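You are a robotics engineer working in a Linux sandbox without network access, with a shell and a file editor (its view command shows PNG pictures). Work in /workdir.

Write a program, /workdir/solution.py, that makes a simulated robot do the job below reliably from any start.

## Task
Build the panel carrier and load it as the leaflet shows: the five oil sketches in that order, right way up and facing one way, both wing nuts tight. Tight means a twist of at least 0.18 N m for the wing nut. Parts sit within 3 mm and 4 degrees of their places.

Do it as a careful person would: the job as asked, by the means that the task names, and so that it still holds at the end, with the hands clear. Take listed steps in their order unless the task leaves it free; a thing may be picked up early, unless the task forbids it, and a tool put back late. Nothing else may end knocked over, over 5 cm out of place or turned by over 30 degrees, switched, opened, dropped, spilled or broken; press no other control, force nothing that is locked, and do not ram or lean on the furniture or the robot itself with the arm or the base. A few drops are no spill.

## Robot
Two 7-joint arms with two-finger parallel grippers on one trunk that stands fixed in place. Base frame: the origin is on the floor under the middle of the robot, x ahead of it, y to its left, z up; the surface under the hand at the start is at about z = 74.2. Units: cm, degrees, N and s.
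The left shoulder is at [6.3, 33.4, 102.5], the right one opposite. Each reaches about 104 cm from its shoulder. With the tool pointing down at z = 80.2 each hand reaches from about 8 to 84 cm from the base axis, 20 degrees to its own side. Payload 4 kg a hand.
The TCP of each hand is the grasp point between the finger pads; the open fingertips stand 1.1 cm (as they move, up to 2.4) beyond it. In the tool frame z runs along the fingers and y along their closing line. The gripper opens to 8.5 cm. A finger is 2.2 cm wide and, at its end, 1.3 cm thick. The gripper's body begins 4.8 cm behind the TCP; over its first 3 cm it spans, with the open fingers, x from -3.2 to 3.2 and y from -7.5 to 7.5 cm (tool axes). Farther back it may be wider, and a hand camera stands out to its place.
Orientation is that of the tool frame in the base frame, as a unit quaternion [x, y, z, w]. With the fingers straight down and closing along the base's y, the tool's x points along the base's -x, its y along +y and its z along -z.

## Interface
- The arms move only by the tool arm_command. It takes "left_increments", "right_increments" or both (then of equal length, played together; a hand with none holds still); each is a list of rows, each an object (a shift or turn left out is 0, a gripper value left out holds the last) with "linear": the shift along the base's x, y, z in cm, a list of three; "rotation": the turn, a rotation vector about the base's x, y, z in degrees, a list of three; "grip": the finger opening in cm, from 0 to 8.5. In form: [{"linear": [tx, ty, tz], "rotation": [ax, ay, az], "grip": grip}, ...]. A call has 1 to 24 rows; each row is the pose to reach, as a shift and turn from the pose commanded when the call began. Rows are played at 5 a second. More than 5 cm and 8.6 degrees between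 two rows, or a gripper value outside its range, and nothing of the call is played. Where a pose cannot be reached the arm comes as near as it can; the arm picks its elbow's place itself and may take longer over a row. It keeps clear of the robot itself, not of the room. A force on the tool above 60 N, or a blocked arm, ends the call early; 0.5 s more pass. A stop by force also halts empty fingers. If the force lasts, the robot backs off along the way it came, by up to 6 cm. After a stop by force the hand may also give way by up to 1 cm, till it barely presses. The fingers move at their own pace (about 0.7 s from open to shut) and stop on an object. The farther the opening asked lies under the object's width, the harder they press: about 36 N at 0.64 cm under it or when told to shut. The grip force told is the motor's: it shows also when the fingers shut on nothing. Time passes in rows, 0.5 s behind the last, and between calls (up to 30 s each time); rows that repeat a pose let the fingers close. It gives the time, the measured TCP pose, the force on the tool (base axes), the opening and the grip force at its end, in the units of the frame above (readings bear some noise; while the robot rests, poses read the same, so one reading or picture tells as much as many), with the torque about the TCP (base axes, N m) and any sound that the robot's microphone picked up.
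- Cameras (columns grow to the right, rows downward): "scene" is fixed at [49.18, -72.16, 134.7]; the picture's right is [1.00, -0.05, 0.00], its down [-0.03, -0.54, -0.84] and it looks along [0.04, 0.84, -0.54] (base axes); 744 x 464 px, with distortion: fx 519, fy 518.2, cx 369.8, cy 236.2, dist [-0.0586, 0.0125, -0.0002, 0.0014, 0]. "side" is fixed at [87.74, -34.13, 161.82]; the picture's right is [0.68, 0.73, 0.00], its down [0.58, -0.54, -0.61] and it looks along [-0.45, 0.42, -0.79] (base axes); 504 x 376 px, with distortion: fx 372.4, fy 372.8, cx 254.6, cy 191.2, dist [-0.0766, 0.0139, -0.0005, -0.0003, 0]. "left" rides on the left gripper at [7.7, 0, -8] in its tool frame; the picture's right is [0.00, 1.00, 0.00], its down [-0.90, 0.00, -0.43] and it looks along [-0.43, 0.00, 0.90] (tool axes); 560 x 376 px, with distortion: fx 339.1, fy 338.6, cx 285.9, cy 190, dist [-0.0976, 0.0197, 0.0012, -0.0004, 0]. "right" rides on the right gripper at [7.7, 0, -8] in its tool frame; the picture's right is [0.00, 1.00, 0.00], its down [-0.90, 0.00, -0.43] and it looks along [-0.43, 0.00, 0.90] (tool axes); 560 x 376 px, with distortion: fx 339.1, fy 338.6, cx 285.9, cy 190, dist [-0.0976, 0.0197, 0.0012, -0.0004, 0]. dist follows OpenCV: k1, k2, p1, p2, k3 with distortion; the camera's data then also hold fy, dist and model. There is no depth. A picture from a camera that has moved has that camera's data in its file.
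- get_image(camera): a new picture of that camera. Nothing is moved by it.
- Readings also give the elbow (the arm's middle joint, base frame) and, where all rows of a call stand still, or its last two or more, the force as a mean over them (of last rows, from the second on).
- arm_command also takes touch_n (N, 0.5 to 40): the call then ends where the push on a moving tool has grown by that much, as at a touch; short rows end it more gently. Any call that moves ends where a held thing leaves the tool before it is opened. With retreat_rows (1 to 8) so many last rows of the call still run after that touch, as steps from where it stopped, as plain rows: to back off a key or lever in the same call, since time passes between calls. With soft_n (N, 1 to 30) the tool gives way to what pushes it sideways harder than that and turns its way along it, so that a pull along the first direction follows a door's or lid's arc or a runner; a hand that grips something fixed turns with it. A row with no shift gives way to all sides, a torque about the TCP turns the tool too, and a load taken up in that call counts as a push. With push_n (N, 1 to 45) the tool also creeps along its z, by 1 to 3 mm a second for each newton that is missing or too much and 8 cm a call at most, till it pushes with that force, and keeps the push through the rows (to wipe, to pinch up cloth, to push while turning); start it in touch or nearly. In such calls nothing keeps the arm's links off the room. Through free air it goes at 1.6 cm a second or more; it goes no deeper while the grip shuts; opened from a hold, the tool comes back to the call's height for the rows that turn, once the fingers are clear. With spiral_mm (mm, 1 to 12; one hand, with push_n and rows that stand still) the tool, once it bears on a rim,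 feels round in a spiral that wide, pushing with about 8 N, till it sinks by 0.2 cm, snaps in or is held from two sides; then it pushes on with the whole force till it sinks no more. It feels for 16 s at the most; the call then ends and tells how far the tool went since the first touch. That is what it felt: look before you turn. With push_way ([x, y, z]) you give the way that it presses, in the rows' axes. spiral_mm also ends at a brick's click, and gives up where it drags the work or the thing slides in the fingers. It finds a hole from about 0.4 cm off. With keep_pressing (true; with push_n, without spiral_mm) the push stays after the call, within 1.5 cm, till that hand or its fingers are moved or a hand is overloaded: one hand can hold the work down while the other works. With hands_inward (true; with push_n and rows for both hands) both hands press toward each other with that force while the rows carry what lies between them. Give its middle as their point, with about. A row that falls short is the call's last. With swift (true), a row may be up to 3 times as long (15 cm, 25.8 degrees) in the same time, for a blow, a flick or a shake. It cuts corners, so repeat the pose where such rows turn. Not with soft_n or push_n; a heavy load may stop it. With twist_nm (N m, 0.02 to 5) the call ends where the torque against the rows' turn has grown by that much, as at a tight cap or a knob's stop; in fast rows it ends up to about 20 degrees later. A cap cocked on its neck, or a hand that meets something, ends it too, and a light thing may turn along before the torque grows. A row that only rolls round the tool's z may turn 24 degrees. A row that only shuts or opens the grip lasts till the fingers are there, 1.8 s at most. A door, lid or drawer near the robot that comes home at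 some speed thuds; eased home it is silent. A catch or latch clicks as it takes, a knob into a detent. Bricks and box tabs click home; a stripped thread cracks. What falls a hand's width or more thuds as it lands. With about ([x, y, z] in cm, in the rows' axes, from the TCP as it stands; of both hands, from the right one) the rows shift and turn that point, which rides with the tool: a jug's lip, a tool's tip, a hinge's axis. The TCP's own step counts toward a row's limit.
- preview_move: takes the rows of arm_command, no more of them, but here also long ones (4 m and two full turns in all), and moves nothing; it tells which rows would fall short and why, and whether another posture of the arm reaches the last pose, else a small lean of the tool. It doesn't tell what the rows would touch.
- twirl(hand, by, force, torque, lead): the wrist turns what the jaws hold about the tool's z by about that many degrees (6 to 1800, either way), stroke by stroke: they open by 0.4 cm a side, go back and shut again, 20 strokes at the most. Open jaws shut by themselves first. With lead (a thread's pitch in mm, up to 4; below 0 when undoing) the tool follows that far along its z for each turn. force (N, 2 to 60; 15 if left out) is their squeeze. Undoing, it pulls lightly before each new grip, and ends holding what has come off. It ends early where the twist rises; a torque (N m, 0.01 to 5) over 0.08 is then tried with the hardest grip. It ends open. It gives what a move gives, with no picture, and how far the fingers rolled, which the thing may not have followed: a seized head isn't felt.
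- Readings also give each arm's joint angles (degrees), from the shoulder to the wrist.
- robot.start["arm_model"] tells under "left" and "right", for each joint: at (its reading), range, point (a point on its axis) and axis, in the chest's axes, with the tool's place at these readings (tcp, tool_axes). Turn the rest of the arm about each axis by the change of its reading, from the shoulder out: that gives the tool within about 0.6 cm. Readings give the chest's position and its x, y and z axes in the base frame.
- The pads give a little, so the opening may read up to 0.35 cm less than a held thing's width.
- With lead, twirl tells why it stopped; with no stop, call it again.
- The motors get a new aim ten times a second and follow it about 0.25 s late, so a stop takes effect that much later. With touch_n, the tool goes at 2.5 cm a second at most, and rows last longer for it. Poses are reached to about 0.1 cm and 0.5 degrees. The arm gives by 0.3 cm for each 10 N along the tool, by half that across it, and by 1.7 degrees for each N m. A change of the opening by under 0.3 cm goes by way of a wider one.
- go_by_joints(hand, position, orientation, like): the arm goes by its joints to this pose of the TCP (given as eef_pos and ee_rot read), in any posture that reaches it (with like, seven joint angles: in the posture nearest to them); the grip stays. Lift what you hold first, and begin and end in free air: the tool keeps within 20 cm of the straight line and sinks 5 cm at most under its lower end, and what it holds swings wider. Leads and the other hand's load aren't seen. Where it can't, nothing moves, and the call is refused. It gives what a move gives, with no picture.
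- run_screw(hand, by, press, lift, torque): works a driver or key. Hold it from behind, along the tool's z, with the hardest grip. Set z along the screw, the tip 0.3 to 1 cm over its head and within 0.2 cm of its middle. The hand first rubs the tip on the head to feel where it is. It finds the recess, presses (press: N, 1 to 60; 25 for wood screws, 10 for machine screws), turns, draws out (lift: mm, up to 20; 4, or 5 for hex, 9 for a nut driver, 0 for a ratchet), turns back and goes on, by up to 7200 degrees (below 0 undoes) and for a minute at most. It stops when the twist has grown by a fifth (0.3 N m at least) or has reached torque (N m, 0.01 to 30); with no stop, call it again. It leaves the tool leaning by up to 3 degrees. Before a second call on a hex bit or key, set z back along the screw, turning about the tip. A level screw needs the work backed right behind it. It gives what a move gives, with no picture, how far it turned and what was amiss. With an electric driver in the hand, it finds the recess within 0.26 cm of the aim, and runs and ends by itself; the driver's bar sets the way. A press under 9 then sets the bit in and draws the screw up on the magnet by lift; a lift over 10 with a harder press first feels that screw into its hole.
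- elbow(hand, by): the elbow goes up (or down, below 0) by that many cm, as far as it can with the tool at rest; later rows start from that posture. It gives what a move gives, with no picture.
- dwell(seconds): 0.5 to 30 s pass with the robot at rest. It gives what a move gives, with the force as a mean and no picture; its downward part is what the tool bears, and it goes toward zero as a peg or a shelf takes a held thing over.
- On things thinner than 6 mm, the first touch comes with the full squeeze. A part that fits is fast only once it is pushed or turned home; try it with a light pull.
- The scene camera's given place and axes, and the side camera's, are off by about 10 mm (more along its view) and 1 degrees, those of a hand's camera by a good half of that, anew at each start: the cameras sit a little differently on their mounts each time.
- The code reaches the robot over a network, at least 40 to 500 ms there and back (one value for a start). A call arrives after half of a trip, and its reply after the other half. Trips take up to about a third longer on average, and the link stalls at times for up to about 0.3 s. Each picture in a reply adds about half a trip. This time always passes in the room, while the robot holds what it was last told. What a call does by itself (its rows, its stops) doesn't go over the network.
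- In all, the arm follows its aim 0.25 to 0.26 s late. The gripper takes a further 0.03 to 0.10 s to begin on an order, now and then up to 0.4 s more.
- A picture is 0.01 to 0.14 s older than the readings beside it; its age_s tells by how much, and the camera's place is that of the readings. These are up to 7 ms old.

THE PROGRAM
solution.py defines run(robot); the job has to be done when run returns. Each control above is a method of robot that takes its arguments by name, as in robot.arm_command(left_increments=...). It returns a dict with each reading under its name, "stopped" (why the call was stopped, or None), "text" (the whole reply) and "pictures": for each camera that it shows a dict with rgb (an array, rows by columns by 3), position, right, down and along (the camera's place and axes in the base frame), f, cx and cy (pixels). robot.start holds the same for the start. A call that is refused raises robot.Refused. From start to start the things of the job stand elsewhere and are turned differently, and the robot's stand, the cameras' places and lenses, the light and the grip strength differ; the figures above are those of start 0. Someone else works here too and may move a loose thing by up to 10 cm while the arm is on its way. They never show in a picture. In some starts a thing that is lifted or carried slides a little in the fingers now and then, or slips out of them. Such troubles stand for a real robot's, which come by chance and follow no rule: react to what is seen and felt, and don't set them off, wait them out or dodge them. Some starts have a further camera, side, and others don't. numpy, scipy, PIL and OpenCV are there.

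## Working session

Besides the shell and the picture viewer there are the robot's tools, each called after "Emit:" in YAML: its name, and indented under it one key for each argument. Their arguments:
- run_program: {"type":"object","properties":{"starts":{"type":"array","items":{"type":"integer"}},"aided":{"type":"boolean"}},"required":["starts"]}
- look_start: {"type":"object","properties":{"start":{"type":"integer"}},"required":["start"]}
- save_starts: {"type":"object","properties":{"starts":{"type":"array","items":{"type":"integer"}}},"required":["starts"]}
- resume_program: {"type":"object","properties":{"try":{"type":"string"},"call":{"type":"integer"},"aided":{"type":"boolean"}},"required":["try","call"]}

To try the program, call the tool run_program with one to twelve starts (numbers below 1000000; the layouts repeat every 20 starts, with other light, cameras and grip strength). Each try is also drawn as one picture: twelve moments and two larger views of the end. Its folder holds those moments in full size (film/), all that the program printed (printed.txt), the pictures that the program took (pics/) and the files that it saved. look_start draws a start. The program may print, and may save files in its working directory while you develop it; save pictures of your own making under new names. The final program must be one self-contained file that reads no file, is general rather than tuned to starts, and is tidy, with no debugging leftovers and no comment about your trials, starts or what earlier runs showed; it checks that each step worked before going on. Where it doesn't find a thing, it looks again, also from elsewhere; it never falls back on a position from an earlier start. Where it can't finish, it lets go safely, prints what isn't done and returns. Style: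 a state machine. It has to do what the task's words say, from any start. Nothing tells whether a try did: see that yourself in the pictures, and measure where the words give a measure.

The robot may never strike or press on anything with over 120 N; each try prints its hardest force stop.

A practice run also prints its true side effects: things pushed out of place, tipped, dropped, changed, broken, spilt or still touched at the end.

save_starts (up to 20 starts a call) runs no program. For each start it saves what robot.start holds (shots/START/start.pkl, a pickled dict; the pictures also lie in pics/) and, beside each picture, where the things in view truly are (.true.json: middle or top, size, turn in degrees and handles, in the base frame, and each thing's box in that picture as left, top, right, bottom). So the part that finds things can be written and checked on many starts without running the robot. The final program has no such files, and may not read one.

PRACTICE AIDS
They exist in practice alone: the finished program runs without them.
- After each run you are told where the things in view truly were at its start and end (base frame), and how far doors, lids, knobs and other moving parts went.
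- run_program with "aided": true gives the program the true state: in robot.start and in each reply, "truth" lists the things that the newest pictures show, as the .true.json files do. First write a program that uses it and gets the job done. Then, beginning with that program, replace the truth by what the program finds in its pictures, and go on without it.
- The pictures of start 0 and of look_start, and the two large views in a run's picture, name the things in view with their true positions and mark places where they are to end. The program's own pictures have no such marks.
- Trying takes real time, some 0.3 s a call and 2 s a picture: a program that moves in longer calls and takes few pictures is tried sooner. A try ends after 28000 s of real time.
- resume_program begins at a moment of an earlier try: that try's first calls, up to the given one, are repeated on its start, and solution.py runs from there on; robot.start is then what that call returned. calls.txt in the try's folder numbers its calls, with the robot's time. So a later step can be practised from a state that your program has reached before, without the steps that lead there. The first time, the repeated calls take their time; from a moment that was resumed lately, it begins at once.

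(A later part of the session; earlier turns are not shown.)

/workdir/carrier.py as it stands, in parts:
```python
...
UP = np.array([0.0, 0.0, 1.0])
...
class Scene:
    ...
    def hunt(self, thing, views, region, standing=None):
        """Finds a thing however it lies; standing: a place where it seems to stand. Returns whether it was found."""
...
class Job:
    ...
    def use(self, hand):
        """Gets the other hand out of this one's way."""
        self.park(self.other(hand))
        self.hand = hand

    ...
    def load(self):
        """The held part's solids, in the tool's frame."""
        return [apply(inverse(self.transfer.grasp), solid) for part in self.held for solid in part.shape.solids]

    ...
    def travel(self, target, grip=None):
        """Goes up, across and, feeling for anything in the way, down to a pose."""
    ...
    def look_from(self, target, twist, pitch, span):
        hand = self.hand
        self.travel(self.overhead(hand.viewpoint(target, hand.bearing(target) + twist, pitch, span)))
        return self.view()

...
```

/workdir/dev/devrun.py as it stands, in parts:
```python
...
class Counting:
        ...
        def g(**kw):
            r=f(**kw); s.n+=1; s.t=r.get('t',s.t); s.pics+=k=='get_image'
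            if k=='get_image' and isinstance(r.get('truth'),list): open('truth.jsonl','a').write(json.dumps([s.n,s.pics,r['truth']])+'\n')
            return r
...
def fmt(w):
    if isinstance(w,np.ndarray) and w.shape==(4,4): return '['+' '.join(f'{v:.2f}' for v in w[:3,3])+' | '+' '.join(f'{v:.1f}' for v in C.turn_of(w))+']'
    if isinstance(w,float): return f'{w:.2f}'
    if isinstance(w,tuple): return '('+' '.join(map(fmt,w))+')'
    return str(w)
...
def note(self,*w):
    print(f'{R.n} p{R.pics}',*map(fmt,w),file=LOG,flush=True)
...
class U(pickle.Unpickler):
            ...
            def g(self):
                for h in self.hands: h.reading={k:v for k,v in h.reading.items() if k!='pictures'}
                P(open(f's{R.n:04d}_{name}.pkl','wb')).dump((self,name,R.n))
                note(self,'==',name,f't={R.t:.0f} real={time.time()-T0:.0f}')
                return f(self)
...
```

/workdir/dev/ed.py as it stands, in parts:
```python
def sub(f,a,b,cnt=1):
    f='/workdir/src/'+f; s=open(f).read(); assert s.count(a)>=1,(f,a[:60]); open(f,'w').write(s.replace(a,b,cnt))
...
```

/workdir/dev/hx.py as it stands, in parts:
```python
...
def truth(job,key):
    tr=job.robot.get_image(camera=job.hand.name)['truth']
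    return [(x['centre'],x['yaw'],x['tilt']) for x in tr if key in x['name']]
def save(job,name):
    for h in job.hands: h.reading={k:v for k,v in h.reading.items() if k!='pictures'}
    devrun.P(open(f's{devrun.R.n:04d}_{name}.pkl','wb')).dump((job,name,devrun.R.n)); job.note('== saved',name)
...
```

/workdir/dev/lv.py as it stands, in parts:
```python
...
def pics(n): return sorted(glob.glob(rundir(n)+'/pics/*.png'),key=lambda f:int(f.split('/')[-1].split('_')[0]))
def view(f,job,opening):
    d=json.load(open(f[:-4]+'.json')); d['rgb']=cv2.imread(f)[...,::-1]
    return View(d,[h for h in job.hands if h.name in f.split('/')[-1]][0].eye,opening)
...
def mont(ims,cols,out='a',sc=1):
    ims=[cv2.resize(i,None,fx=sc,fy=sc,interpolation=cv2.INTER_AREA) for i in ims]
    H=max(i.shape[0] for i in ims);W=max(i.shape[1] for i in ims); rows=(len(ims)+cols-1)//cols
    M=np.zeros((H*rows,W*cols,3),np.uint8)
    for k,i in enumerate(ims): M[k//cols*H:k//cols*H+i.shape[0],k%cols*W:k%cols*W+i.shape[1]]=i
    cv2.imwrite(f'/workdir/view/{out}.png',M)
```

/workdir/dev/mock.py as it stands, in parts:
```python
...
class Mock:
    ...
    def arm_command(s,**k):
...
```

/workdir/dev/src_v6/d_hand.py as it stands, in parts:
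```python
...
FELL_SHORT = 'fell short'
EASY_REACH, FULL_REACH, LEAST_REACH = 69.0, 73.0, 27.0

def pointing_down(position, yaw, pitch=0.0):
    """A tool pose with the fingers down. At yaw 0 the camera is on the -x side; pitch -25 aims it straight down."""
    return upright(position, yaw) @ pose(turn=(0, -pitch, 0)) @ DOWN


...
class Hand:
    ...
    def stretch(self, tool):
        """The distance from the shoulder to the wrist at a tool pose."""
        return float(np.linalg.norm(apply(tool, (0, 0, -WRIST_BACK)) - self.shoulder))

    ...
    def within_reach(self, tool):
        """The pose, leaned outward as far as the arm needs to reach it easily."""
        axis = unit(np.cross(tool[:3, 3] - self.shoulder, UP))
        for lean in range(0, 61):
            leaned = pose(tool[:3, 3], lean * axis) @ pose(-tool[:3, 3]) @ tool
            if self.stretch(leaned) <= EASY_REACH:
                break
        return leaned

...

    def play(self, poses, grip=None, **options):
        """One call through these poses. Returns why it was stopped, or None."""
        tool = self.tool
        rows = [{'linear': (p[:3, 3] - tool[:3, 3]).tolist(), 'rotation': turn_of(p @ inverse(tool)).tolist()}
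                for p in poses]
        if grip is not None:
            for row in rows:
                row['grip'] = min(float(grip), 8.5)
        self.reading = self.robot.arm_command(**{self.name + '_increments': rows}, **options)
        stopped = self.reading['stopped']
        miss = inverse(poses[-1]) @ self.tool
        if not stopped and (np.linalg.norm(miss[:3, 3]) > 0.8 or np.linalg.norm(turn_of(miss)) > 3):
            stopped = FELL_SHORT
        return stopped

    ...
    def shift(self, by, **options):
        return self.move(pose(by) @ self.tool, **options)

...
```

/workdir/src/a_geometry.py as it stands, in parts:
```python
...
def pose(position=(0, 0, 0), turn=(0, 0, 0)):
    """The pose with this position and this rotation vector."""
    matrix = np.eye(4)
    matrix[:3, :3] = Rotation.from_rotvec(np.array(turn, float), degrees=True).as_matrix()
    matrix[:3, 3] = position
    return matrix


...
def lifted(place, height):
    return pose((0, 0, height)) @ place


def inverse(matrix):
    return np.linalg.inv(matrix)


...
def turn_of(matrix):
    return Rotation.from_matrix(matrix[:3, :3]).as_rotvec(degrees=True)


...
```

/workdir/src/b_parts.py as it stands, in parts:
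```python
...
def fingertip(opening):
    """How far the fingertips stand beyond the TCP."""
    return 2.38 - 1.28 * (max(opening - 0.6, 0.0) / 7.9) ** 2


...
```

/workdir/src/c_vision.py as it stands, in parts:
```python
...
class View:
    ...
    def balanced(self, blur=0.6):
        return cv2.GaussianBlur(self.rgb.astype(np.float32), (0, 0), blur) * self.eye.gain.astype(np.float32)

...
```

```bash
cd /workdir; sed -n 321,620p src/g_job.py
```

```text
        top = transfer.host.pose @ transfer.seat @ pose((0, rest_y, transfer.entry))
        reach, leading, touches = ENDS[SKETCH], transfer.leading_end(), []

        def heights(values):
            grasp = transfer.slid(*values)
            return [apply(inverse(top) @ tool @ inverse(grasp), corner)[2] for tool, corner in touches]

        drop, doubt = 0.0, transfer.overlap() + 0.8
        for end, step in ((leading, 0.2), (-leading, 0.12)):
            corner = np.array([end * reach, 0, 0])
            tool = top @ pose((end * rest_x, 0, drop), (0, end * 8, 0)) @ pose(-corner) @ transfer.grasp
            self.go(lifted(tool, doubt), touch_n=4)
            touched = hand.move(lifted(tool, -1.9), step=step, touch_n=1.5)
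            self.expect_held()
            if not touched:
                raise Setback(f'the {transfer.part.name} hangs askew in the fingers', again='put_back')
            touches.append((hand.tool, corner))
            drop, doubt = heights((0, 0))[0], 1.9
            self.go(lifted(hand.tool, 2), rest=0)
        self.note('gauge', np.array(heights((0, 0))), least_squares(heights, (0, 0)).x)
        transfer.grasp = transfer.slid(*least_squares(heights, (0, 0)).x)
        self.go(transfer.put(transfer.entry + 1.0))
        self.measure_held()
        return 'insert'

    def line_up(self):
        """Brings the part just over its way in."""
        transfer = self.transfer
        for _ in range(3):
            self.hand.move(transfer.put(transfer.entry + 0.25), touch_n=3)
            error = transfer.misfit()
            self.note('align', error, self.hand.reading['stopped'])
            if np.abs(error[:2, 3]).max() < 0.06 and np.abs(turn_of(error)).max() < 0.4:
                break

    def lower(self, by, step, touch):
        """Lowers the held part until it touches. Returns how far it then is over its seat."""
        stopped = self.hand.shift((0, 0, -by), step=step, touch_n=touch)
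        self.note('lower', stopped, self.transfer.misfit(), self.hand.force, self.hand.torque)
        self.expect_held()
        return self.transfer.misfit()[2, 3]

    def feel_round(self, push, width):
        self.hand.play([self.hand.tool] * 4, push_n=push, spiral_mm=width, push_way=[0, 0, -1])
        self.note('spiral', self.hand.reading['stopped'], self.transfer.misfit(), self.hand.force)
        self.expect_held()
        return self.transfer.misfit()[2, 3]

    def thread_board(self):
        """Sets the board's bore on its rod."""
        transfer = self.transfer
        for _ in range(3):
            self.line_up()
            if self.lower(1.2, 0.15, 2) < transfer.entry - 0.5 or self.feel_round(6, 3) < transfer.entry - 0.5:
                return 'seat'
        raise Setback('the board did not go on its rod')

    def insert(self):
        """Eases a part in, one end after the other: each end sinks slowly while it swings to and fro over its way in."""
        transfer, hand = self.transfer, self.hand
        reach, entry = ENDS[transfer.part.shape], transfer.host.pose @ lifted(transfer.seat, transfer.entry)
        inward = -transfer.leading_end()
        corner = pose((-inward * reach, 0, 0))

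        def tool(first, second):
            """The first end at this (inward, across, up) from its way in, and the second at this (across, up)."""
            turn = inward * np.degrees([0, first[2] - second[1], second[0] - first[1]]) / (2 * reach)
            return entry @ corner @ pose(np.multiply(first, (inward, 1, 1)), turn) @ inverse(corner) @ transfer.grasp

        share = np.linspace(0, 1, 22)
        width = SWING * np.minimum(1, 4 * (1 - share))
        along, across, sinking = width * np.sin(10 * np.pi * share), width * np.sin(6 * np.pi * share), 0.1 - 0.65 * share
        if transfer.part.colour:
            # The first corner is kept clear of its groove's floor, and then drawn toward it to free the other.
            first, second = np.full_like(share, 0.28), np.full_like(share, -0.12)
        else:
            first, second = 0.6 * along, 0.3 * along
        stopped = hand.play([tool((first[0], 0, 0.2), (0, 1.2))] * 4, touch_n=4)
        free = hand.force[2]
        for poses in ([tool((x, y, z), (y, z + 1.0)) for x, y, z in zip(first, across, sinking)],
                      [tool((x, 0, -0.65), (y, z)) for x, y, z in zip(second, across, sinking)]):
            stopped = stopped or hand.play(poses + poses[-1:] * 2, touch_n=12)
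            self.note('stage', stopped, inverse(entry) @ transfer.held_pose(), hand.force @ entry[:3, :3], hand.torque @ entry[:3, :3], hand.force[2] - free)
            self.expect_held()
            if stopped:
                raise Setback(f'the {transfer.part.name} met something')
            if hand.force[2] - free > 1.8:
                raise Setback(f'an end of the {transfer.part.name} did not go in')
        return 'seat'

    def seat(self):
        """Slides the part down into its seat; a board that stands on the housing's rim is wiggled in.

        A sketch is let go a little earlier, since only the fingers' ends fit between it and its neighbour.
        """
        transfer, hand = self.transfer, self.hand
        for attempt in range(7 if transfer.part.shape is BOARD else 3):
            height = transfer.misfit()[2, 3]
            if attempt and transfer.part.shape is BOARD and height < 1:
                wiggle = [upright((0, 0.15 * math.sin(4 * angle), 0), (1 + attempt) * math.sin(angle))
                          for angle in np.linspace(0, 2 * np.pi, 22)]
                seat = lifted(transfer.host.pose @ transfer.seat, height)
                hand.play([seat @ step @ transfer.grasp for step in wiggle], push_n=5, push_way=[0, 0, -1])
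                self.note('wiggle', hand.reading['stopped'], transfer.misfit(), hand.force)
                self.go(transfer.put(transfer.misfit()[2, 3] + 0.3))
            elif attempt:
                self.go(transfer.put(height + 0.2))
            short = transfer.overlap() - FINGER_END if transfer.part.colour else -0.7
            height = self.lower(transfer.misfit()[2, 3] - short, 0.4, 3.5 + 2 * min(attempt, 2))
            if height > max(short, 0) + 0.25:
                self.view()
                height = transfer.misfit()[2, 3]
            if height < -0.55 and not transfer.part.colour:
                raise Setback(f'the {transfer.part.name} met no seat', self.scene.base)
            if height < max(short, 0) + 0.25:
                return 'release'
        raise Setback(f'the {transfer.part.name} did not go home')

    def release(self):
        scene, transfer = self.scene, self.transfer
        part = transfer.part
        self.hand.set_grip(0.9 if part.colour else transfer.grip.opening)
        self.holder = None
        part.pose = transfer.host.pose @ transfer.seat
        if transfer.fitting:
            scene.carrier.append(part)
        self.go(lifted(self.hand.tool, transfer.overlap() + 3), step=1.0, rest=2)
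        return 'check' if transfer.fitting else 'choose'

    def check(self):
        """Sees that the part sits in its seat."""
        scene, part = self.scene, self.transfer.part
        for twist in (None, 130, 230):
            views = [self.look_from(part.pose[:3, 3], twist, -15, 36) if twist else self.view()]
            fit = fit_edges(alone(part.shape), part.pose, views, IN_CARRIER, scene.others(part), colour=part.colour)
            self.note('check', part.name, inverse(part.pose) @ fit.pose, fit.support, fit.cross_support)
            if fit.support > LEAST_SUPPORT:
                self.setbacks = 0
                self.see_carrier(views)
                return 'choose'
        scene.carrier.remove(part)
        raise Setback(f'the {part.name} is not in its seat', part)

    def set_down(self):
        """Stands the part on its spot outside the carrier."""
        transfer = self.transfer
        self.travel(transfer.put(transfer.entry + transfer.overlap() + 2))
        self.lower(transfer.misfit()[2, 3] + 1.5, 0.25, 4)
        if transfer.part.colour:
            self.feel_round(6, 3)
        return 'release'

    # ------------------------------------------------------------ states: the wing nuts

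    def start_nut(self):
        """Gives the nut its first half turn on the rod, and tries it with a light pull."""
        scene, transfer, hand = self.scene, self.transfer, self.hand
        self.line_up()
        if self.lower(1.1, 0.12, 2) < transfer.entry - 0.6:
            raise Setback('the nut missed the rod', scene.base)
        if self.setbacks:
            self.feel_round(5, 2)
        axis = pose(transfer.held_pose()[:3, 3])
        hand.play([axis @ upright((0, 0, 0), -8 * k) @ inverse(axis) @ hand.tool for k in range(1, 24)],
                  push_n=4, push_way=[0, 0, -1])
        self.note('turned', hand.reading['stopped'], transfer.misfit(), hand.force, hand.torque)
        held = hand.shift((0, 0, 0.8), step=0.1, touch_n=2.5)
        self.note('pull', held, transfer.misfit(), hand.force)
        if not (held and self.gripping()):
            raise Setback('the nut did not take the thread')
        transfer.part.pose = scene.base.pose @ transfer.seat @ upright((0, 0, transfer.entry - 0.15), yaw_of(transfer.misfit()))
        scene.carrier.append(transfer.part)
        self.holder, self.setbacks, self.strokes = None, 0, 0
        hand.set_grip(transfer.grip.opening)
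        return 'straddle'

    def loose_nut(self):
        return next(nut for nut in self.scene.nuts if nut in self.scene.carrier and nut not in self.tight)

    def socket_pose(self, nut, height=0.0, turn=0.0):
        """The tool's pose with the fingers on both sides of the wings, and room in the wrist for a stroke."""
        tool = lifted(nut.pose, height + SOCKET_TIPS + fingertip(SOCKET)) @ pointing_down((0, 0, 0), turn)
        return tool if 160 < self.hand.twist(tool) <= 340 else tool @ HALF_TURN

    def straddle(self):
        """Looks at the carrier and brings the open fingers down over the nut's wings."""
        hand, nut = self.hand, self.loose_nut()
        if distance(hand.tool, nut.pose) > 1:
            self.travel(self.socket_pose(nut, 1.5), 2.4)
        else:
            self.go(lifted(hand.tool, 1.6), grip=2.4, rest=0)
            self.go(self.socket_pose(nut, 1.5), rest=2)
        self.see_carrier([self.view()])
        for turn in (0, 60, -60):
            self.go(self.socket_pose(nut, 1.4, turn))
            if not hand.move(self.socket_pose(nut, 0, turn), step=0.35, touch_n=3):
                hand.set_grip(SOCKET)
                return 'stroke'
            self.go(lifted(hand.tool, 1.0), rest=0)
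        raise Setback('the fingers did not get over the wings', self.scene.base)

    def stroke(self):
        """Turns the nut by half a turn, or until it resists."""
        hand, nut = self.hand, self.loose_nut()
        end = max(hand.twist(hand.tool) - 180 - SOCKET_LAG, 40)
        while (left := hand.twist(hand.tool) - end) > 5:
            stopped = hand.roll(-left, 20 if self.strokes < 7 else 9, twist_nm=0.12)
            self.note('stroke', self.strokes, stopped, inverse(nut.pose) @ hand.tool, hand.force, hand.torque, hand.opening)
            if (stopped or abs(hand.torque[2]) > 0.1) and self.tighten():
                self.tight.append(nut)
                break
        self.strokes += 1
        sunk = min(THREAD_PITCH / 2, nut.pose[2, 3] - self.scene.table_z - NUT_SEAT_Z)
        nut.pose = upright(nut.pose[:3, 3] - sunk * UP, lean_and_yaw(hand.tool)[1] + SOCKET_LAG)
        if nut in self.tight:
            self.go(hand.tool, grip=2.4)
            self.go(lifted(hand.tool, 3), step=1.0)
            self.setbacks = 0
            return 'choose'
        if self.strokes > 40:
            raise Setback('the nut does not come tight')
        if self.strokes % 4 == 0:
            return 'straddle'
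        hand.roll(SOCKET_LAG / 3, 8)
        self.go(lifted(hand.tool, 1.4), rest=0)
        hand.roll(hand.twist(self.socket_pose(nut)) - hand.twist(hand.tool), 22)
        self.go(self.socket_pose(nut, 1.3), rest=0)
        return 'straddle' if hand.move(self.socket_pose(nut), step=0.35, touch_n=3) else 'stroke'

    def tighten(self):
        """Turns on in small steps while the nut resists. Returns whether the twist reached the mark twice."""
        hand, twists = self.hand, []
        while hand.twist(hand.tool) > 15:
            step = 1.5 if twists and twists[-1] > TIGHT else 4
            hand.play([hand.tool @ upright((0, 0, 0), step)] * 3)
            twists.append(abs(hand.torque[2]))
            self.note('step', hand.twist(hand.tool), hand.force, hand.torque, hand.opening)
            if len(twists) > 1 and (min(twists[-2:]) > TIGHT or max(twists[-2:]) < 0.08):
                return twists[-1] > TIGHT
        return False

    # ------------------------------------------------------------ states: trouble, and the end

    def back_out(self):
        """Lifts the hand clear: with its part if it still holds one, else with the fingers open."""
        transfer = self.transfer
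        if self.holder and self.gripping():
            self.use(self.holder)
            if transfer.misfit()[2, 3] < transfer.entry + 1 and distance(transfer.held_pose(), transfer.put()) < 4:
                self.hand.shift((0, 0, transfer.entry + 1 - transfer.misfit()[2, 3]), step=0.5, touch_n=12)
        else:
            self.holder = None
            if transfer and self.hand.opening < transfer.grip.opening:
                self.hand.set_grip(transfer.grip.opening)
        self.rise()

    def recover(self):
        """Backs out of whatever went wrong, and has the scene or the held part looked at again."""
        self.back_out()
        if self.missing:
            return 'search'
        if not self.held:
            return 'survey'
        self.transfer.failures += 1
        return 'carry' if self.transfer.fitting and self.transfer.failures < 3 else 'put_back'

    def put_back(self):
        """Returns the held part to where it was taken, so that it can be gripped afresh."""
        self.back_out()
        if not self.held:
            return 'survey'
        self.transfer.host, self.transfer.seat = self.scene.table, self.transfer.part.pose
        return 'set_down'

    def give_up(self):
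        if self.put_back() == 'set_down':
            self.set_down()
            self.release()
        return 'finish'

    def finish(self):
        scene = self.scene
        undone = [f'{part.name} not fitted' for part in scene.sought if part not in scene.carrier + [scene.leaflet]]
        undone += ['nut not tight' for nut in scene.nuts if nut in scene.carrier and nut not in self.tight]
        print('Not done: ' + ', '.join(undone) if undone else 'The carrier is built and loaded, and both nuts are tight.')
        for hand in sorted(self.hands, key=lambda hand: hand is not self.hand):
            self.park(hand)


def run(robot):
    Job(robot).run()
```

```bash
cd /workdir/dev; for f in build.sh usedev.sh final.sh hook.sh hook0.sh devrun.py hx.py h_drop.py lv.py ed.py mock.py plan1.py y1.py; do echo "=== $f"; cat $f; done
```

```text
=== build.sh
cd /workdir; cat src/[a-z]_*.py > carrier.py
=== usedev.sh
cd /workdir; sh dev/build.sh; printf "import sys\nsys.path.insert(0,'/workdir/dev')\nimport devrun\ndef run(robot):\n    devrun.main(robot)\n" > solution.py
=== final.sh
cd /workdir; cat src/[a-z]_*.py | grep -v 'self\.note(' > solution.py; python -m py_compile solution.py && wc -l solution.py
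=== hook.sh
# usage: hook.sh pkl hookfile
cd /workdir; sh dev/build.sh
printf "import sys\nsys.path[:0]=['/workdir','/workdir/dev']\nimport devrun, $2\ndef run(robot):\n    devrun.main(robot,'$1',$2.hook)\n" > solution.py
=== hook0.sh
# usage: hook0.sh hookfile   (from the start)
cd /workdir; sh dev/build.sh
printf "import sys\nsys.path[:0]=['/workdir','/workdir/dev']\nimport devrun, $1\ndef run(robot):\n    devrun.main(robot,None,$1.hook)\n" > solution.py
=== devrun.py
"""Development wrapper: logs, counts calls and pickles the job at each state."""
import json, sys, pickle, os, time, traceback
sys.path.insert(0,'/workdir')
import carrier as C
import numpy as np
_play=C.Hand.play
def play(self,poses,*a,**k):
    r=_play(self,poses,*a,**k)
    if r=='fell short' and 'push_n' not in k: note(None,'FELL SHORT',poses[-1],self.tool,self.stretch(poses[-1]),self.twist(poses[-1]),self.reading[self.name+'_joint angles'],self.reading['text'][-250:])
    return r
C.Hand.play=play
np.set_printoptions(precision=2,suppress=True,linewidth=220)
class Counting:
    def __init__(s,robot,n=0): s._r=robot; s.n=n; s.start=robot.start; s.Refused=robot.Refused; s.t=0; s.pics=0
    def __getattr__(s,k):
        f=getattr(s._r,k)
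        def g(**kw):
            r=f(**kw); s.n+=1; s.t=r.get('t',s.t); s.pics+=k=='get_image'
            if k=='get_image' and isinstance(r.get('truth'),list): open('truth.jsonl','a').write(json.dumps([s.n,s.pics,r['truth']])+'\n')
            return r
        return g
    def __reduce__(s): return (int,(0,))
def fmt(w):
    if isinstance(w,np.ndarray) and w.shape==(4,4): return '['+' '.join(f'{v:.2f}' for v in w[:3,3])+' | '+' '.join(f'{v:.1f}' for v in C.turn_of(w))+']'
    if isinstance(w,float): return f'{w:.2f}'
    if isinstance(w,tuple): return '('+' '.join(map(fmt,w))+')'
    return str(w)
SURVEYS=2; LOG=None; R=None; T0=time.time()
def note(self,*w):
    print(f'{R.n} p{R.pics}',*map(fmt,w),file=LOG,flush=True)
C.Job.note=note; C.Scene.note=lambda s,*w: note(s,*w) if LOG else None
def shape_names(): return {id(v):k for k,v in vars(C).items() if isinstance(v,C.Shape)}
class P(pickle.Pickler):
    def persistent_id(s,o): return shape_names().get(id(o)) if isinstance(o,C.Shape) else None
class U(pickle.Unpickler):
    def persistent_load(s,k): return getattr(C,k)
def load(f):
    r=U(open(f,'rb')).load(); sc=r[0].scene
    for t in sc.things+[sc.table]: t.__dict__.setdefault('astray',False)
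    if getattr(sc,'outline',None) is None:
        x=min(sc.base.pose[0,3]-9,30); sc.outline=np.array([(x,-55,sc.table_z),(85,-55,sc.table_z),(85,55,sc.table_z),(x,55,sc.table_z)],float)
    return r
STATES='gauge put_back thread_board lift survey read_leaflet search choose pick carry insert seat release check set_down start_nut straddle stroke recover give_up finish inspect'.split()
def main(robot,resume=None,hook=None):
    global LOG,R
    LOG=open('log.txt','w'); R=Counting(robot); state='survey'
    if resume:
        job,state,R.n=load(resume); job.robot=R
        for h in job.hands:
            h.robot=R
            if 'left_eef_pos' in robot.start:
                old=h.tool; h.reading=robot.start; note(job,'resume diff',C.inverse(old)@h.tool)
    else: job=C.Job(R)
    for name in [n for n in STATES if hasattr(C.Job,n)]:
        def wrap(f,name=name):
            def g(self):
                for h in self.hands: h.reading={k:v for k,v in h.reading.items() if k!='pictures'}
                P(open(f's{R.n:04d}_{name}.pkl','wb')).dump((self,name,R.n))
                note(self,'==',name,f't={R.t:.0f} real={time.time()-T0:.0f}')
                return f(self)
            return g
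        setattr(C.Job,name,wrap(getattr(C.Job,name)))
    _s=C.Job.survey
    def survey(self):
        if self.surveys>=SURVEYS: print('dev stop'); return None
        return _s(self)
    C.Job.survey=survey
    try:
        if hook: hook(job,state)
        else: job.run(state)
    except Exception:
        traceback.print_exc(file=LOG); LOG.flush()
    note(job,'== end',f't={R.t:.0f} real={time.time()-T0:.0f}')
=== hx.py
"""helpers for hooks"""
from carrier import *
import devrun
def step(job,s):
    try: return getattr(job,s)()
    except Setback as z:
        job.note('SETBACK',s,z); job.missing=z.thing; return z.again or 'recover'
def truth(job,key):
    tr=job.robot.get_image(camera=job.hand.name)['truth']
    return [(x['centre'],x['yaw'],x['tilt']) for x in tr if key in x['name']]
def save(job,name):
    for h in job.hands: h.reading={k:v for k,v in h.reading.items() if k!='pictures'}
    devrun.P(open(f's{devrun.R.n:04d}_{name}.pkl','wb')).dump((job,name,devrun.R.n)); job.note('== saved',name)
def fetch(job,part):
    sc=job.scene
    job.transfer=t=plan(sc,job.hands,part,sc.table,[part.pose],GRIPS[part.shape][:1])
    job.pick(); job.lift(); return t
def drop_at(job,place,height=0.5):
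    t=job.transfer; low=apply(place,t.part.shape.corners)[:,2].min()
    place=lifted(place,job.scene.table_z+height-low)
    job.travel(place@t.grasp); job.holder=None; job.hand.set_grip(8.5)
    job.hand.move(job.hand.tool@pose((0,0,-7))); job.hand.shift((0,0,8)); t.part.pose=place
=== h_drop.py
from hx import *
import random, os
def fit(job,part):
    job.transfer=plan_fitting(job.scene,job.hands,[part]); s='pick'
    while s not in('choose','survey'): s=step(job,s)
def drop(job,part,rnd):
    sc=job.scene
    job.transfer=t=plan_fitting(sc,job.hands,[part])
    if not t: return
    job.pick(); job.lift(); h=t.hand
    job.rise(); top=job.overhead(t.put(t.entry+2)); path=h.path(top,3.0,8)
    path=path[:max(1,int(len(path)*rnd.uniform(0.1,1.0)))]
    for k in range(0,len(path),20): h.play(path[k:k+20])
    part.pose=t.held_pose(); h.set_grip(t.grip.width+0.5); job.holder=None; job.robot.dwell(seconds=2)
    save(job,'dropped_'+part.name)
    c=np.r_[part.pose[:2,3],sc.table_z+5]
    job.go(h.tool,grip=8.5)
    for twist in sorted((70,140,220,290),reverse=bool(h.wrist>180)): job.look_from(c,twist,-15,38)
    key={'board':'end board','nut':'nut'}.get(part.name,part.name)
    job.note('DROPPED',part.name,part.pose,truth(job,key)); part.pose=None
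def hook(job,state):
    sc=job.scene; job.survey(); save(job,'surveyed')
    n=int(abs(sc.base.pose[0,3])*10); rnd=random.Random(n)
    mode=MODE
    todo=[]
    if mode=='sketch':
        for b in sc.boards: fit(job,b)
        todo=[sc.sketches[c] for c in rnd.sample(ORDER,2)]+[sc.nuts[0],sc.handle,sc.nuts[1]]
    else:
        todo=[sc.nuts[0],*sc.boards,sc.nuts[1],sc.handle]
    for p in todo:
        try: drop(job,p,rnd)
        except Setback as z:
            job.note('SETBACK',z); job.back_out(); p.pose=None
MODE='board'
=== lv.py
import sys, json, glob
sys.path[:0]=['/workdir','/workdir/dev']
from carrier import *
import devrun
from devrun import fmt, load
def rundir(n): return glob.glob(f'/workdir/runs/{n:03d}_*')[0]
def state(n,call):
    return load(sorted(glob.glob(f'{rundir(n)}/s{call:04d}_*.pkl'))[-1])[0]
def pics(n): return sorted(glob.glob(rundir(n)+'/pics/*.png'),key=lambda f:int(f.split('/')[-1].split('_')[0]))
def view(f,job,opening):
    d=json.load(open(f[:-4]+'.json')); d['rgb']=cv2.imread(f)[...,::-1]
    return View(d,[h for h in job.hands if h.name in f.split('/')[-1]][0].eye,opening)
def draw(v,parts,place,others=(),sc=2,im=None,col=(0,0,255)):
    if im is None: im=cv2.resize(v.rgb[...,::-1],None,fx=sc,fy=sc,interpolation=cv2.INTER_CUBIC)
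    p=edge_samples(parts,place,v,others)[:,:3]
    for q in (v.project(apply(place,p))+.5)*sc-.5: cv2.circle(im,(int(round(q[0])),int(round(q[1]))),1,col,-1)
    return im
def rd(tag): return glob.glob(f'/workdir/runs/{tag}')[0]
def hp(tag):
    """hand pictures of a run; index = p number in log"""
    P=sorted(glob.glob(rd(tag)+'/pics/*.png'),key=lambda f:int(f.split('/')[-1].split('_')[0]))
    n0=sum(1 for f in P[:4] if ('scene' in f or 'side' in f))+2
    return [None]+P[n0:]
def st(tag,call):
    F=sorted(glob.glob(rd(tag)+'/s[0-9]*.pkl')); F=[f for f in F if int(f.split('/')[-1][1:5])<=call]
    return load(max(F,key=lambda f:(int(f.split('/')[-1][1:5]),os.path.getmtime(f))))[0]
import os
def mont(ims,cols,out='a',sc=1):
    ims=[cv2.resize(i,None,fx=sc,fy=sc,interpolation=cv2.INTER_AREA) for i in ims]
    H=max(i.shape[0] for i in ims);W=max(i.shape[1] for i in ims); rows=(len(ims)+cols-1)//cols
    M=np.zeros((H*rows,W*cols,3),np.uint8)
    for k,i in enumerate(ims): M[k//cols*H:k//cols*H+i.shape[0],k%cols*W:k%cols*W+i.shape[1]]=i
    cv2.imwrite(f'/workdir/view/{out}.png',M)
=== ed.py
def sub(f,a,b,cnt=1):
    f='/workdir/src/'+f; s=open(f).read(); assert s.count(a)>=1,(f,a[:60]); open(f,'w').write(s.replace(a,b,cnt))
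def between(f,a,b,new):
    f='/workdir/src/'+f; s=open(f).read(); i=s.index(a); j=s.index(b,i); open(f,'w').write(s[:i]+new+s[j:])
=== mock.py
"""Kinematic stand-in that only exercises the code paths."""
import sys, pickle, random, collections
sys.path[:0]=['/workdir','/workdir/dev']
import carrier as C, numpy as np
from carrier import *
from plan1 import mk
class Mock:
    class Refused(Exception): pass
    def __init__(s,i):
        s.start=pickle.load(open(f'/workdir/shots/{i}/start.pkl','rb')); s.r=dict(s.start); s.n=0
    def tool(s,n):
        m=pose(s.r[n+'_eef_pos']); m[:3,:3]=Rotation.from_quat(s.r[n+'_ee_rot']).as_matrix(); return m
    def arm_command(s,**k):
        job=s.job; s.n+=1; s.r=dict(s.r); s.r['stopped']=None
        for h in job.hands:
            n=h.name; rows=k.get(n+'_increments')
            if not rows: continue
            assert 1<=len(rows)<=24
            T0=s.tool(n); prev=T0; J=list(s.r[n+'_joint angles']); s.r[n+'_wrist_torque']=[0,0,0]
            for row in rows:
                T=pose(turn=row['rotation'])@T0; T[:3,3]=T0[:3,3]+row['linear']
                d=inverse(prev)@T; w=turn_of(d)
                assert np.linalg.norm(d[:3,3])<=5 and (np.linalg.norm(w)<=8.6 or (np.linalg.norm(w[:2])<0.1 and abs(w[2])<=24)),(STATE,d[:3,3],w)
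                J[6]+=wrap(h.twist(T)-h.twist(prev))*h.roll_sign; prev=T
                if h.stretch(T)>73.6: print('  far',STATE,h.stretch(T))
                if 'grip' in row:
                    assert 0<=row['grip']<=8.5
                    s.r[n+'_width']=row['grip'] or job.transfer.grip.width
            t=job.transfer
            if 'touch_n' in k and job.holder is h and STATE in('seat','set_down','start_nut','gauge'):
                z=(inverse(t.host.pose@t.seat)@T@inverse(t.grasp))[2,3]; floor=t.entry-0.1 if STATE in('start_nut','gauge') else 0
                if STATE=='gauge': z-=1.05
                if (z<floor and not(STATE=='gauge' and k['touch_n']>2)) or k['touch_n']==2.5: T=lifted(T,floor-z); s.r['stopped']='touch'
            if STATE=='stroke' and job.strokes>4: s.r[n+'_wrist_torque']=[0,0,0.3]
            if job.holder is h and random.random()<P/4: s.r[n+'_width']=0.0
            s.r[n+'_eef_pos']=T[:3,3].tolist(); s.r[n+'_ee_rot']=Rotation.from_matrix(T[:3,:3]).as_quat().tolist(); s.r[n+'_joint angles']=J
        return s.r
    def get_image(s,camera):
        p=dict(s.start['pictures'][camera]); c=s.tool(camera)@CAMERA_MOUNT
        p.update(position=c[:3,3],right=c[:3,0],down=c[:3,1],along=c[:3,2]); return {'pictures':{camera:p}}
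def fake_fit(parts,guess,*a,**k):
    return Fit(guess,*((0.1,0.0) if random.random()<P else (0.9,0.9)))
C.fit_edges=fake_fit; C.calibrate=lambda *a:(74.2,0.01)
C.Scene.search_carrier=lambda *a:True
C.Scene.search_loose=lambda s,things,*a:[t for t in things if random.random()<P]
C.Job.note=lambda *a:None
seen=collections.Counter()
for name in [n for n,f in vars(C.Job).items() if n in 'gauge put_back survey read_leaflet search choose pick lift carry inspect thread_board insert seat release check set_down start_nut straddle stroke recover give_up finish'.split()]:
    def w(f,name=name):
        def g(self):
            global STATE; STATE=name; seen[name]+=1; return f(self)
        return g
    setattr(C.Job,name,w(getattr(C.Job,name)))
if __name__=='__main__':
  P=float(sys.argv[1])
  for i in map(int,sys.argv[2:]):
    random.seed(i); r=Mock(i); r.job=job=C.Job(r); job.scene=mk(i)[0]; job.run(); print(i,r.n,dict(seen)); seen.clear()
=== plan1.py
from find1 import *
import pickle
ORDER=('purple','blue','green','yellow','red')
class R: pass
def mk(i):
    r=R(); r.start=pickle.load(open(f'/workdir/shots/{i}/start.pkl','rb')); hands=[Hand(r,n) for n in('right','left')]
    sc=Scene(74.2); sc.order=ORDER; sc.base.pose=tr(i,'carrier base')[0]; sc.handle.pose=tr(i,'carrying handle')[0]
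    for t,p in zip(sc.boards+sc.nuts,tr(i,'grooved end board')+tr(i,'wing nut')): t.pose=p
    for c in ORDER: sc.sketches[c].pose=tr(i,c+' oil sketch')[0]
    sc.place_stand()
    L=tr(i,'leaflet')
    sc.leaflet.pose=L[0]@pose((0,-9.5,0)) if L else upright((sc.base.pose[0,3]+28,0,74.2),-90)
    if sc.base.pose[:3,1]@sc.sketches['red'].pose[:3,1]<0: sc.base.pose=sc.base.pose@HALF_TURN
    return sc,hands
def go(sc,hands):
    out=[]
    while parts:=next_parts(sc):
        t=plan_fitting(sc,hands,parts) or plan_relay(sc,hands,parts[0])
        if t is None: out.append(parts[0].name.upper()+' NONE'); break
        room=sc.room(t.grip.hand_shape,t.take(),t.part)
        out.append(('' if t.fitting else f'RELAY{GRIPS[t.part.shape].index(t.grip)} {distance(t.seat,t.part.pose):.0f}cm ')+f"{t.part.name[:2]}{t.hand.name[0].upper()} {t.cost:.0f}"+(f" p{180-tilt_of(t.grasp):.0f}" if tilt_of(t.grasp)<179 else '')+(f" r{room:.1f}" if room<1.5 else ''))
        t.part.pose=t.host.pose@t.seat
        if t.fitting: sc.carrier.append(t.part)
    return out
if __name__=='__main__':
  for i in (list(map(int,sys.argv[1:])) or range(20)):
    t=time.time(); print(i,' | '.join(go(*mk(i))),round(time.time()-t),flush=True)
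=== y1.py
from lv import *
import pickle
def fresh(tag,i):
    r=type('R',(),{})(); r.start=pickle.load(open(f'/workdir/shots/{i%20}/start.pkl','rb')); job=Job(r)
    P=hp(tag); V=[view(f,job,8.5) for f in P[1:15]]
    z=[calibrate(h.eye,[v for v in V if v.eye is h.eye],74.2)[0] for h in job.hands]; job.scene.table_z=np.mean(z)
    return job,V
if __name__=='__main__':
  ims=[]
  for tag,i in (('043_start10',10),('041_start37',37)):
    job,V=fresh(tag,i); sc=job.scene
    sc.search_carrier(V); un=sc.search_loose(sc.loose(),V); print([u.name for u in un])
    y=sc.sketches['yellow']; look=LOOKS['yellow']
    c=candidates(V,'yellow',sc.table_z+10.6,look.template,look.radius,look.yaws,TABLE)
    print([(round(s,2),fmt(p)) for s,p in c[:3]])
    for s,p in sc.guesses(y,V,TABLE)[:1]:
        B=best_views(V,SKETCH,p); f=sc.fit_loose(y,p,B); print(s,fmt(f.pose),f.support,len(B))
    b=sc.sketches['blue'].pose; p=b@pose((0,5.6,0))
    B=best_views(V,SKETCH,p); f=sc.fit_loose(y,p,B); print('true',fmt(p),fmt(f.pose),f.support,len(B))
    for v in B[:3]: ims.append(draw(v,alone(SKETCH),f.pose,sc.others(y),sc=1))
  mont(ims,3,sc=0.8)
```

```bash
cd /workdir; sh dev/build.sh; cd dev; python - <<'E'
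from lv import *
j,s,n=load('/workdir/runs/038_start28/s0069_flat.pkl')
for t in j.scene.things: print(t.name, fmt(t.pose) if t.pose is not None else None)
print(j.scene.table_z, j.scene.outline, [fmt(h.tool) for h in j.hands], j.hand.name)
E
tail -5 /workdir/runs/038_start28/log.txt; cat h_c.py | head -60; ls /workdir/runs/038_start28 | head -30
```

```text
base [48.11 -9.41 74.21 | 0.0 -0.0 93.0]
stand [52.43 -30.44 74.20 | 0.0 0.0 -77.8]
board [44.42 10.65 74.20 | 0.0 0.0 178.2]
board [50.00 38.00 75.21 | -24.8 -4.1 18.6]
handle [58.60 8.45 74.20 | 0.0 0.0 88.8]
leaflet [75.81 -6.81 74.20 | -0.0 -0.0 -98.0]
red [52.43 -30.44 74.80 | 0.0 0.0 -77.8]
yellow [63.40 -28.08 74.80 | 0.0 0.0 -77.9]
green [62.00 22.00 74.79 | 21.0 -16.9 -76.4]
blue [57.92 -29.29 74.80 | 0.0 0.0 -77.7]
purple [46.90 -31.66 74.80 | 0.0 0.0 -77.6]
nut [63.77 -0.01 74.20 | 0.0 0.0 43.4]
nut [61.29 -10.94 74.20 | 0.0 0.0 117.2]
74.20069232040004 [[ 30.  -55.   74.2]
 [ 85.  -55.   74.2]
 [ 85.   55.   74.2]
 [ 30.   55.   74.2]] ['[58.33 20.36 103.26 | -153.7 -64.8 -34.1]', '[31.99 55.02 110.20 | 169.4 60.4 -0.2]'] right
59 p22 == lift t=142 real=148
60 p22 lifted None [ 0.2  0.4 -1. ] 26.40
69 p24 green [([58.8, 21.4, 75.3], -72.0, 88)]
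69 p24 == saved flat
69 p24 == end t=169 real=177
from hx import *
def hook(job,state):
    sc=job.scene
    h=job.hands[1]; r=job.hands[0]
    job.use(h); job.travel(pointing_down((48,16,96),180),5)
    for yaw in (180,270):
        job.hand=h; h.move(pointing_down((48,16,96),yaw),rest=3)
        job.hand=r
        T=pose((48,-22,114))@pose(turn=(75,0,0))@pointing_down((0,0,0),90)
        job.note('view',r.move(T,grip=8.5,rest=2),r.tool); r.view(); job.note('left',repr(h.tool.tolist()),h.opening)
    job.park(r); job.park(h)
    g=sc.sketches['green']; t=fetch(job,g); h=job.hand
    place=upright((50,-52,sc.table_z),yaw_of(g.pose))
    for tilt in (0,1.0,-1.5,2.0):
        P=place@pose(turn=(tilt,0,0))
        job.travel(lifted(P,1.0)@t.grasp)
        job.note('touch',h.shift((0,0,-2),step=0.15,touch_n=1.5),t.held_pose()); T=h.tool
        h.set_grip(2.2); h.shift((0,0,5),step=1); job.robot.dwell(seconds=5)
        tr=truth(job,'green'); job.note('stands?',tilt,tr)
        if tr[0][2]>5: break
        h.move(T,step=0.5); h.set_grip(0); h.shift((0,0,2))
calls.txt
film
film.png
log.txt
pics
printed.txt
s0000_survey.pkl
s0030_pick.pkl
s0030_surveyed.pkl
s0039_lift.pkl
s0049_pick.pkl
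s0059_lift.pkl
s0069_flat.pkl
solution.py
truth.jsonl
```

```bash
cd /workdir/dev; python - <<'E'
from ed import *
sub('d_hand.py','''    def play(self, poses, grip=None, **options):
        """One call through these poses. Returns why it was stopped, or None."""
        tool = self.tool
        rows = [{'linear': (p[:3, 3] - tool[:3, 3]).tolist(), 'rotation': turn_of(p @ inverse(tool)).tolist()}
                for p in poses]
        if grip is not None:
''','''    def rows(self, poses):
        tool = self.tool
        return [{'linear': (p[:3, 3] - tool[:3, 3]).tolist(), 'rotation': turn_of(p @ inverse(tool)).tolist()}
                for p in poses]

    def play(self, poses, grip=None, **options):
        """One call through these poses. Returns why it was stopped, or None."""
        rows = self.rows(poses)
        if grip is not None:
''')
sub('d_hand.py','''        """The pose, leaned outward as far as the arm needs to reach it easily."""
''','''        """The pose, raised or leaned outward as far as the arm needs to reach it easily."""
        while self.stretch(tool) < NEAR_REACH:
            tool = lifted(tool, 1)
''')
sub('d_hand.py','EASY_REACH, FULL_REACH, LEAST_REACH = 69.0, 73.0, 27.0','LEAST_REACH, NEAR_REACH, EASY_REACH, FULL_REACH = 27.0, 33.0, 69.0, 73.0')
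E
cat > h_sw.py <<'E'
from hx import *
def T(job):
    return truth(job,'end board')
def both(job,paths,**o):
    r=job.robot.arm_command(**{h.name+'_increments':h.rows(p) for h,p in zip(job.hands,paths)},**o)
    for h in job.hands: h.reading=r
    job.note('both',r['stopped'],*[(h.tool,h.force) for h in job.hands],r['text'][-300:].replace('\n',' '))
def hook(job,state):
    sc=job.scene; b=sc.boards[1]; g=sc.sketches['green']; r,l=job.hands
    job.holder=None; b.pose=g.pose=None
    job.use(l)
    V=[job.look_from(np.array([50,35,76.]),tw,5,38) for tw in (70,140,220,290)]
    reg=(np.array([34,15.]),np.array([70,55.]))
    sc.hunt(g,V,reg); sc.hunt(b,V,reg); job.note('found',b.pose,b.middle,g.pose,g.middle,T(job))
    top=b.middle+1.2*UP
    tool=pointing_down(top+fingertip(5)*UP,200)
    job.travel(lifted(tool,2),5)
    job.note('touch',l.shift((0,0,-3),step=0.3,touch_n=3),l.tool,l.force)
    goal=np.array([42,26,0.])-top*(1,1,0)
    t0=l.tool
    P=[pose(goal*k/12)@pose(t0[:3,3],(0,0,3*k))@pose(-t0[:3,3])@t0 for k in range(0,13)]
    job.note('drag',l.play(P[:1]*2+P+P[-1:],push_n=8),l.tool,l.force,l.torque,l.reading['text'][-200:])
    l.shift((0,0,5))
    V=[job.look_from(np.array([42,26,76.]),tw,5,38) for tw in (290,220,140,70)]
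    sc.hunt(b,V,(np.array([30,14.]),np.array([56,45.]))); job.note('found',b.pose,b.middle,T(job))
    save(job,'dragged')
E
cd ..; sh dev/hook.sh /workdir/runs/038_start28/s0069_flat.pkl h_sw
```

```text
(no output)
```

Emit:
resume_program:
  try: "038_start28"
  call: 69
  aided: true

```text
start 28: the program ran to its end; ended at 190 s after 10 calls; force stops 0; side effects: none; picture: runs/044_start28/film.png
truly, at the start (base frame, cm): carrier base middle [48.1, -9.4, 81.3], turned -87.0 degrees; grooved end board middle [44.4, 10.6, 79.6], turned 88.0 degrees; grooved end board middle [44.8, 26.5, 79.6], turned -71.0 degrees; purple oil sketch middle [46.9, -31.7, 79.8], turned -78.0 degrees; blue oil sketch middle [57.9, -29.3, 79.8], turned -78.0 degrees; green oil sketch middle [41.4, -32.9, 79.8], turned -78.0 degrees; yellow oil sketch middle [63.3, -28.1, 79.8], turned -78.0 degrees; red oil sketch middle [52.4, -30.5, 79.8], turned -78.0 degrees; carrying handle middle [58.6, 8.4, 76.7], turned 89.0 degrees; wing nut middle [63.7, -0.1, 75.3], turned -137.0 degrees; wing nut middle [61.2, -11.0, 75.3], turned 117.0 degrees; slotted drying stand middle [52.4, -30.5, 75.4], turned -78.0 degrees; leaflet middle [85.0, -7.8, 87.5], turned -98.0 degrees
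truly, at the end (base frame, cm): carrier base middle [48.1, -9.4, 81.3], turned -87.0 degrees; grooved end board middle [44.4, 10.6, 79.6], turned 88.0 degrees; grooved end board middle [47.2, 43.9, 75.4], turned 109.0 degrees; purple oil sketch middle [46.9, -31.7, 79.8], turned -78.0 degrees; blue oil sketch middle [57.9, -29.3, 79.8], turned -78.0 degrees; green oil sketch middle [58.2, 21.2, 75.3], turned -75.0 degrees; yellow oil sketch middle [63.3, -28.1, 79.8], turned -78.0 degrees; red oil sketch middle [52.4, -30.5, 79.8], turned -78.0 degrees; carrying handle middle [58.6, 8.4, 76.7], turned 89.0 degrees; wing nut middle [63.7, -0.1, 75.3], turned -137.0 degrees; wing nut middle [61.2, -11.0, 75.3], turned 117.0 degrees
```

```bash
cd /workdir; cat runs/044_start28/log.txt
```

```text
69 p0 resume diff [-0.01 0.02 0.04 | 0.0 -0.1 0.0]
69 p0 resume diff [-0.03 0.02 -0.04 | 0.1 -0.1 -0.4]
79 p4 hunt green
79 p4 hunt board (0.67 0.41 False 88.82) (0.68 0.51 False 102.48)
Traceback (most recent call last):
  File "/workdir/dev/devrun.py", line 69, in main
    if hook: hook(job,state)
             ~~~~^^^^^^^^^^^
  File "/workdir/dev/h_sw.py", line 14, in hook
    sc.hunt(g,V,reg); sc.hunt(b,V,reg); job.note('found',b.pose,b.middle,g.pose,g.middle,T(job))
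                                                                                ^^^^^^^^
  File "/workdir/carrier.py", line 272, in middle
    return apply(self.pose, self.shape.middle)
  File "/workdir/carrier.py", line 39, in apply
    return np.asarray(points, float) @ matrix[:3, :3].T + matrix[:3, 3]
                                       ~~~~~~^^^^^^^^
TypeError: 'NoneType' object is not subscriptable
79 p4 == end t=190 real=38
```

```bash
cd /workdir/dev; ls ../runs/044_start28/pics | head; python - <<'E'
from lv import *
P=pics(44)
mont([cv2.imread(f) for f in P[-4:]],2)
E
```

```text
089_right.json
089_right.png
094_left.json
094_left.png
096_left.json
096_left.png
098_left.json
098_left.png
101_left.json
101_left.png
```

View /workdir/view/a.png

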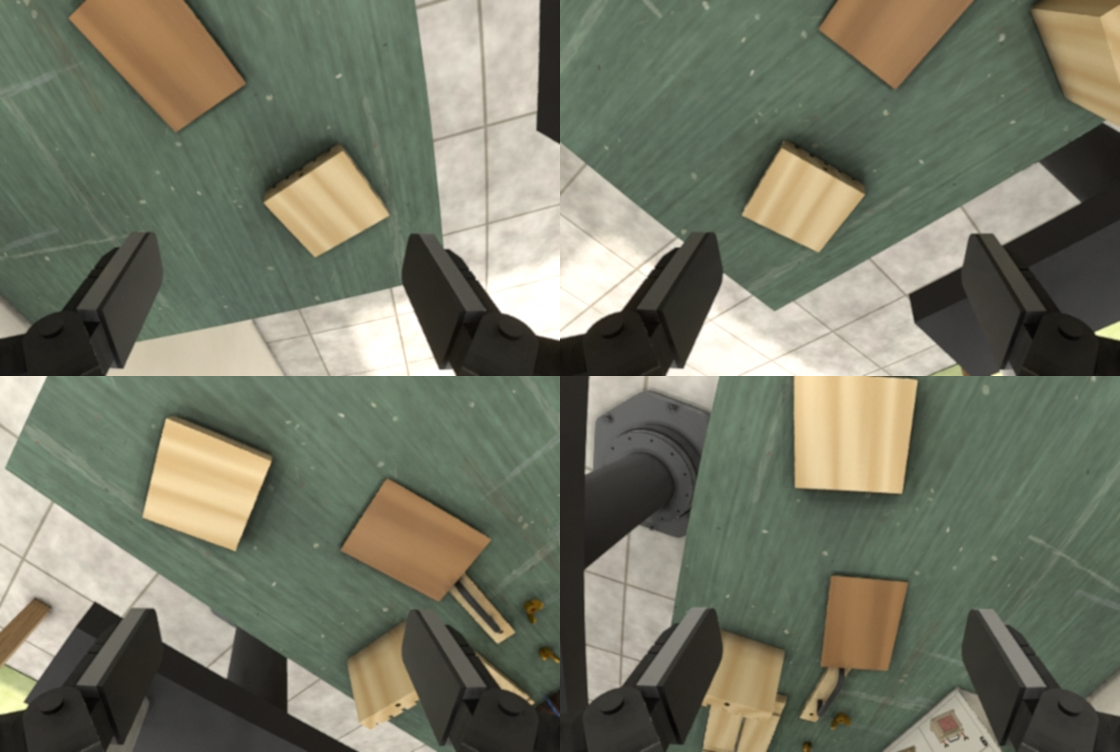

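```bash
cd /workdir/dev; cat hunt0.py hunt2.py; python - <<'E'
from lv import *
j,s,n=load('/workdir/runs/038_start28/s0069_flat.pkl')
P=pics(44)[-4:]
V=[view(f,j,8.5) for f in P]
for v,pts in ((V[0],[(170,60),(330,205),(300,165)]),(V[2],[(210,110),(415,160),(385,290),(400,300),(235,58)]),(V[3],[(300,50),(305,240),(180,280)])):
    hsv=cv2.cvtColor(v.balanced(2)/255,cv2.COLOR_RGB2HSV)
    print([hsv[y,x].round(2).tolist() for x,y in pts])
E
```

```text
from lv import *
import re, time, ast
def cover(view, placed, grow=5):
    mask = np.zeros(view.rgb.shape[:2], np.uint8)
    camera=view.camera()
    for solids, place in placed:
        for solid in solids.solids:
            pts=apply(place, solid)
            pixels = np.clip(view.project(pts), -3000, 3000)
            cv2.fillConvexPoly(mask, cv2.convexHull(pixels.astype(np.int32)), 1)
    return cv2.dilate(mask, np.ones((grow, grow), np.uint8))
def timber(rgb):
    hue, saturation, value = cv2.split(cv2.cvtColor(rgb.astype(np.float32) / 255, cv2.COLOR_RGB2HSV))
    return np.clip(3.5 - np.abs(hue - 36) / 8, 0, 1) * np.clip((saturation - 0.13) / 0.08, 0, 1)
def evidence(sc,thing,view):
    others=sc.others(thing); rgb=view.balanced()
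    unknown=1-cover(view,[(t.shape,t.pose) for t in others])
    own=timber(rgb)*unknown*(thing.shape is not NUT)
    col='yellow' if thing.shape is NUT else thing.colour
    if col:
        alike=[t for t in others if t.shape is LEAFLET or (col=='yellow' and (t.shape is NUT or t.colour==col))]
        own=np.maximum(own,paint(rgb,col)*(1-cover(view,[(t.shape,t.pose) for t in alike])))
    return cv2.GaussianBlur(((own-(1-own)*unknown)*~view.finger_mask()).astype(np.float32),(0,0),1.0)
def cases():
    out=[]
    for r in sorted(glob.glob('/workdir/runs/04[23]_*')):
        tag=r.split('/')[-1]; D=sorted(glob.glob(r+'/s*dropped*.pkl'))
        L=[l for l in open(r+'/log.txt') if 'DROPPED' in l]
        for f,l in zip(D,L):
            p=int(l.split()[1][1:]); name=l.split()[3]; tr=ast.literal_eval(l[l.index('] [')+2:])
            out.append((tag,f,p,name,tr))
    return out
def setup(c):
    tag,f,p,name,tr=c; job=load(f)[0]; P=hp(tag)
    return job,job.transfer.part,[view(x,job,8.5) for x in P[p-3:p+1]]
if __name__=='__main__':
    C=cases(); ims=[]
    for k,c in enumerate(C): print(k,c[0],c[3],c[4])
    for k in map(int,sys.argv[1:]):
        job,part,V=setup(C[k])
        for v in V[:2]:
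            e=evidence(job.scene,part,v); ims+=[v.rgb[...,::-1],np.dstack([(127+127*e).astype(np.uint8)]*3)]
    mont(ims,4,sc=0.55)
from hunt0 import *
import carrier
if __name__=='__main__':
    C=cases(); ims=[]; found={}
    for k in list(map(int,sys.argv[1:])) or range(len(C)):
        job,part,V=setup(C[k]); sc=job.scene; c=part.pose[:2,3]; t=time.time()
        for n,(tag,idx,P) in found.items():
            if tag==C[k][0] and sc.things[idx].pose is None: sc.things[idx].pose=P
        ok=sc.hunt(part,V,(c-22,c+22))
        if not ok: print(k,'none'); continue
        mid=part.middle; tr=min(C[k][4],key=lambda x:np.linalg.norm(mid-x[0]))
        found[k]=(C[k][0],sc.things.index(part),part.pose)
        print(k,part.name,f'astray={part.astray} err={mid-tr[0]} tilt {tilt_of(part.pose):.0f} vs {tr[2]} t={time.time()-t:.1f}',flush=True)
[[30.209999084472656, 0.49000000953674316, 0.6499999761581421], [39.11000061035156, 0.30000001192092896, 0.8700000047683716], [89.2300033569336, 0.1899999976158142, 0.17000000178813934]]
[[38.5, 0.3199999928474426, 0.9399999976158142], [30.280000686645508, 0.46000000834465027, 0.6299999952316284], [39.9900016784668, 0.3799999952316284, 0.6700000166893005], [40.22999954223633, 0.3499999940395355, 0.7099999785423279], [103.80000305175781, 0.1599999964237213, 0.27000001072883606]]
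[[39.0099983215332, 0.33000001311302185, 0.8899999856948853], [30.25, 0.5, 0.6000000238418579], [38.349998474121094, 0.4000000059604645, 0.6200000047683716]]
```

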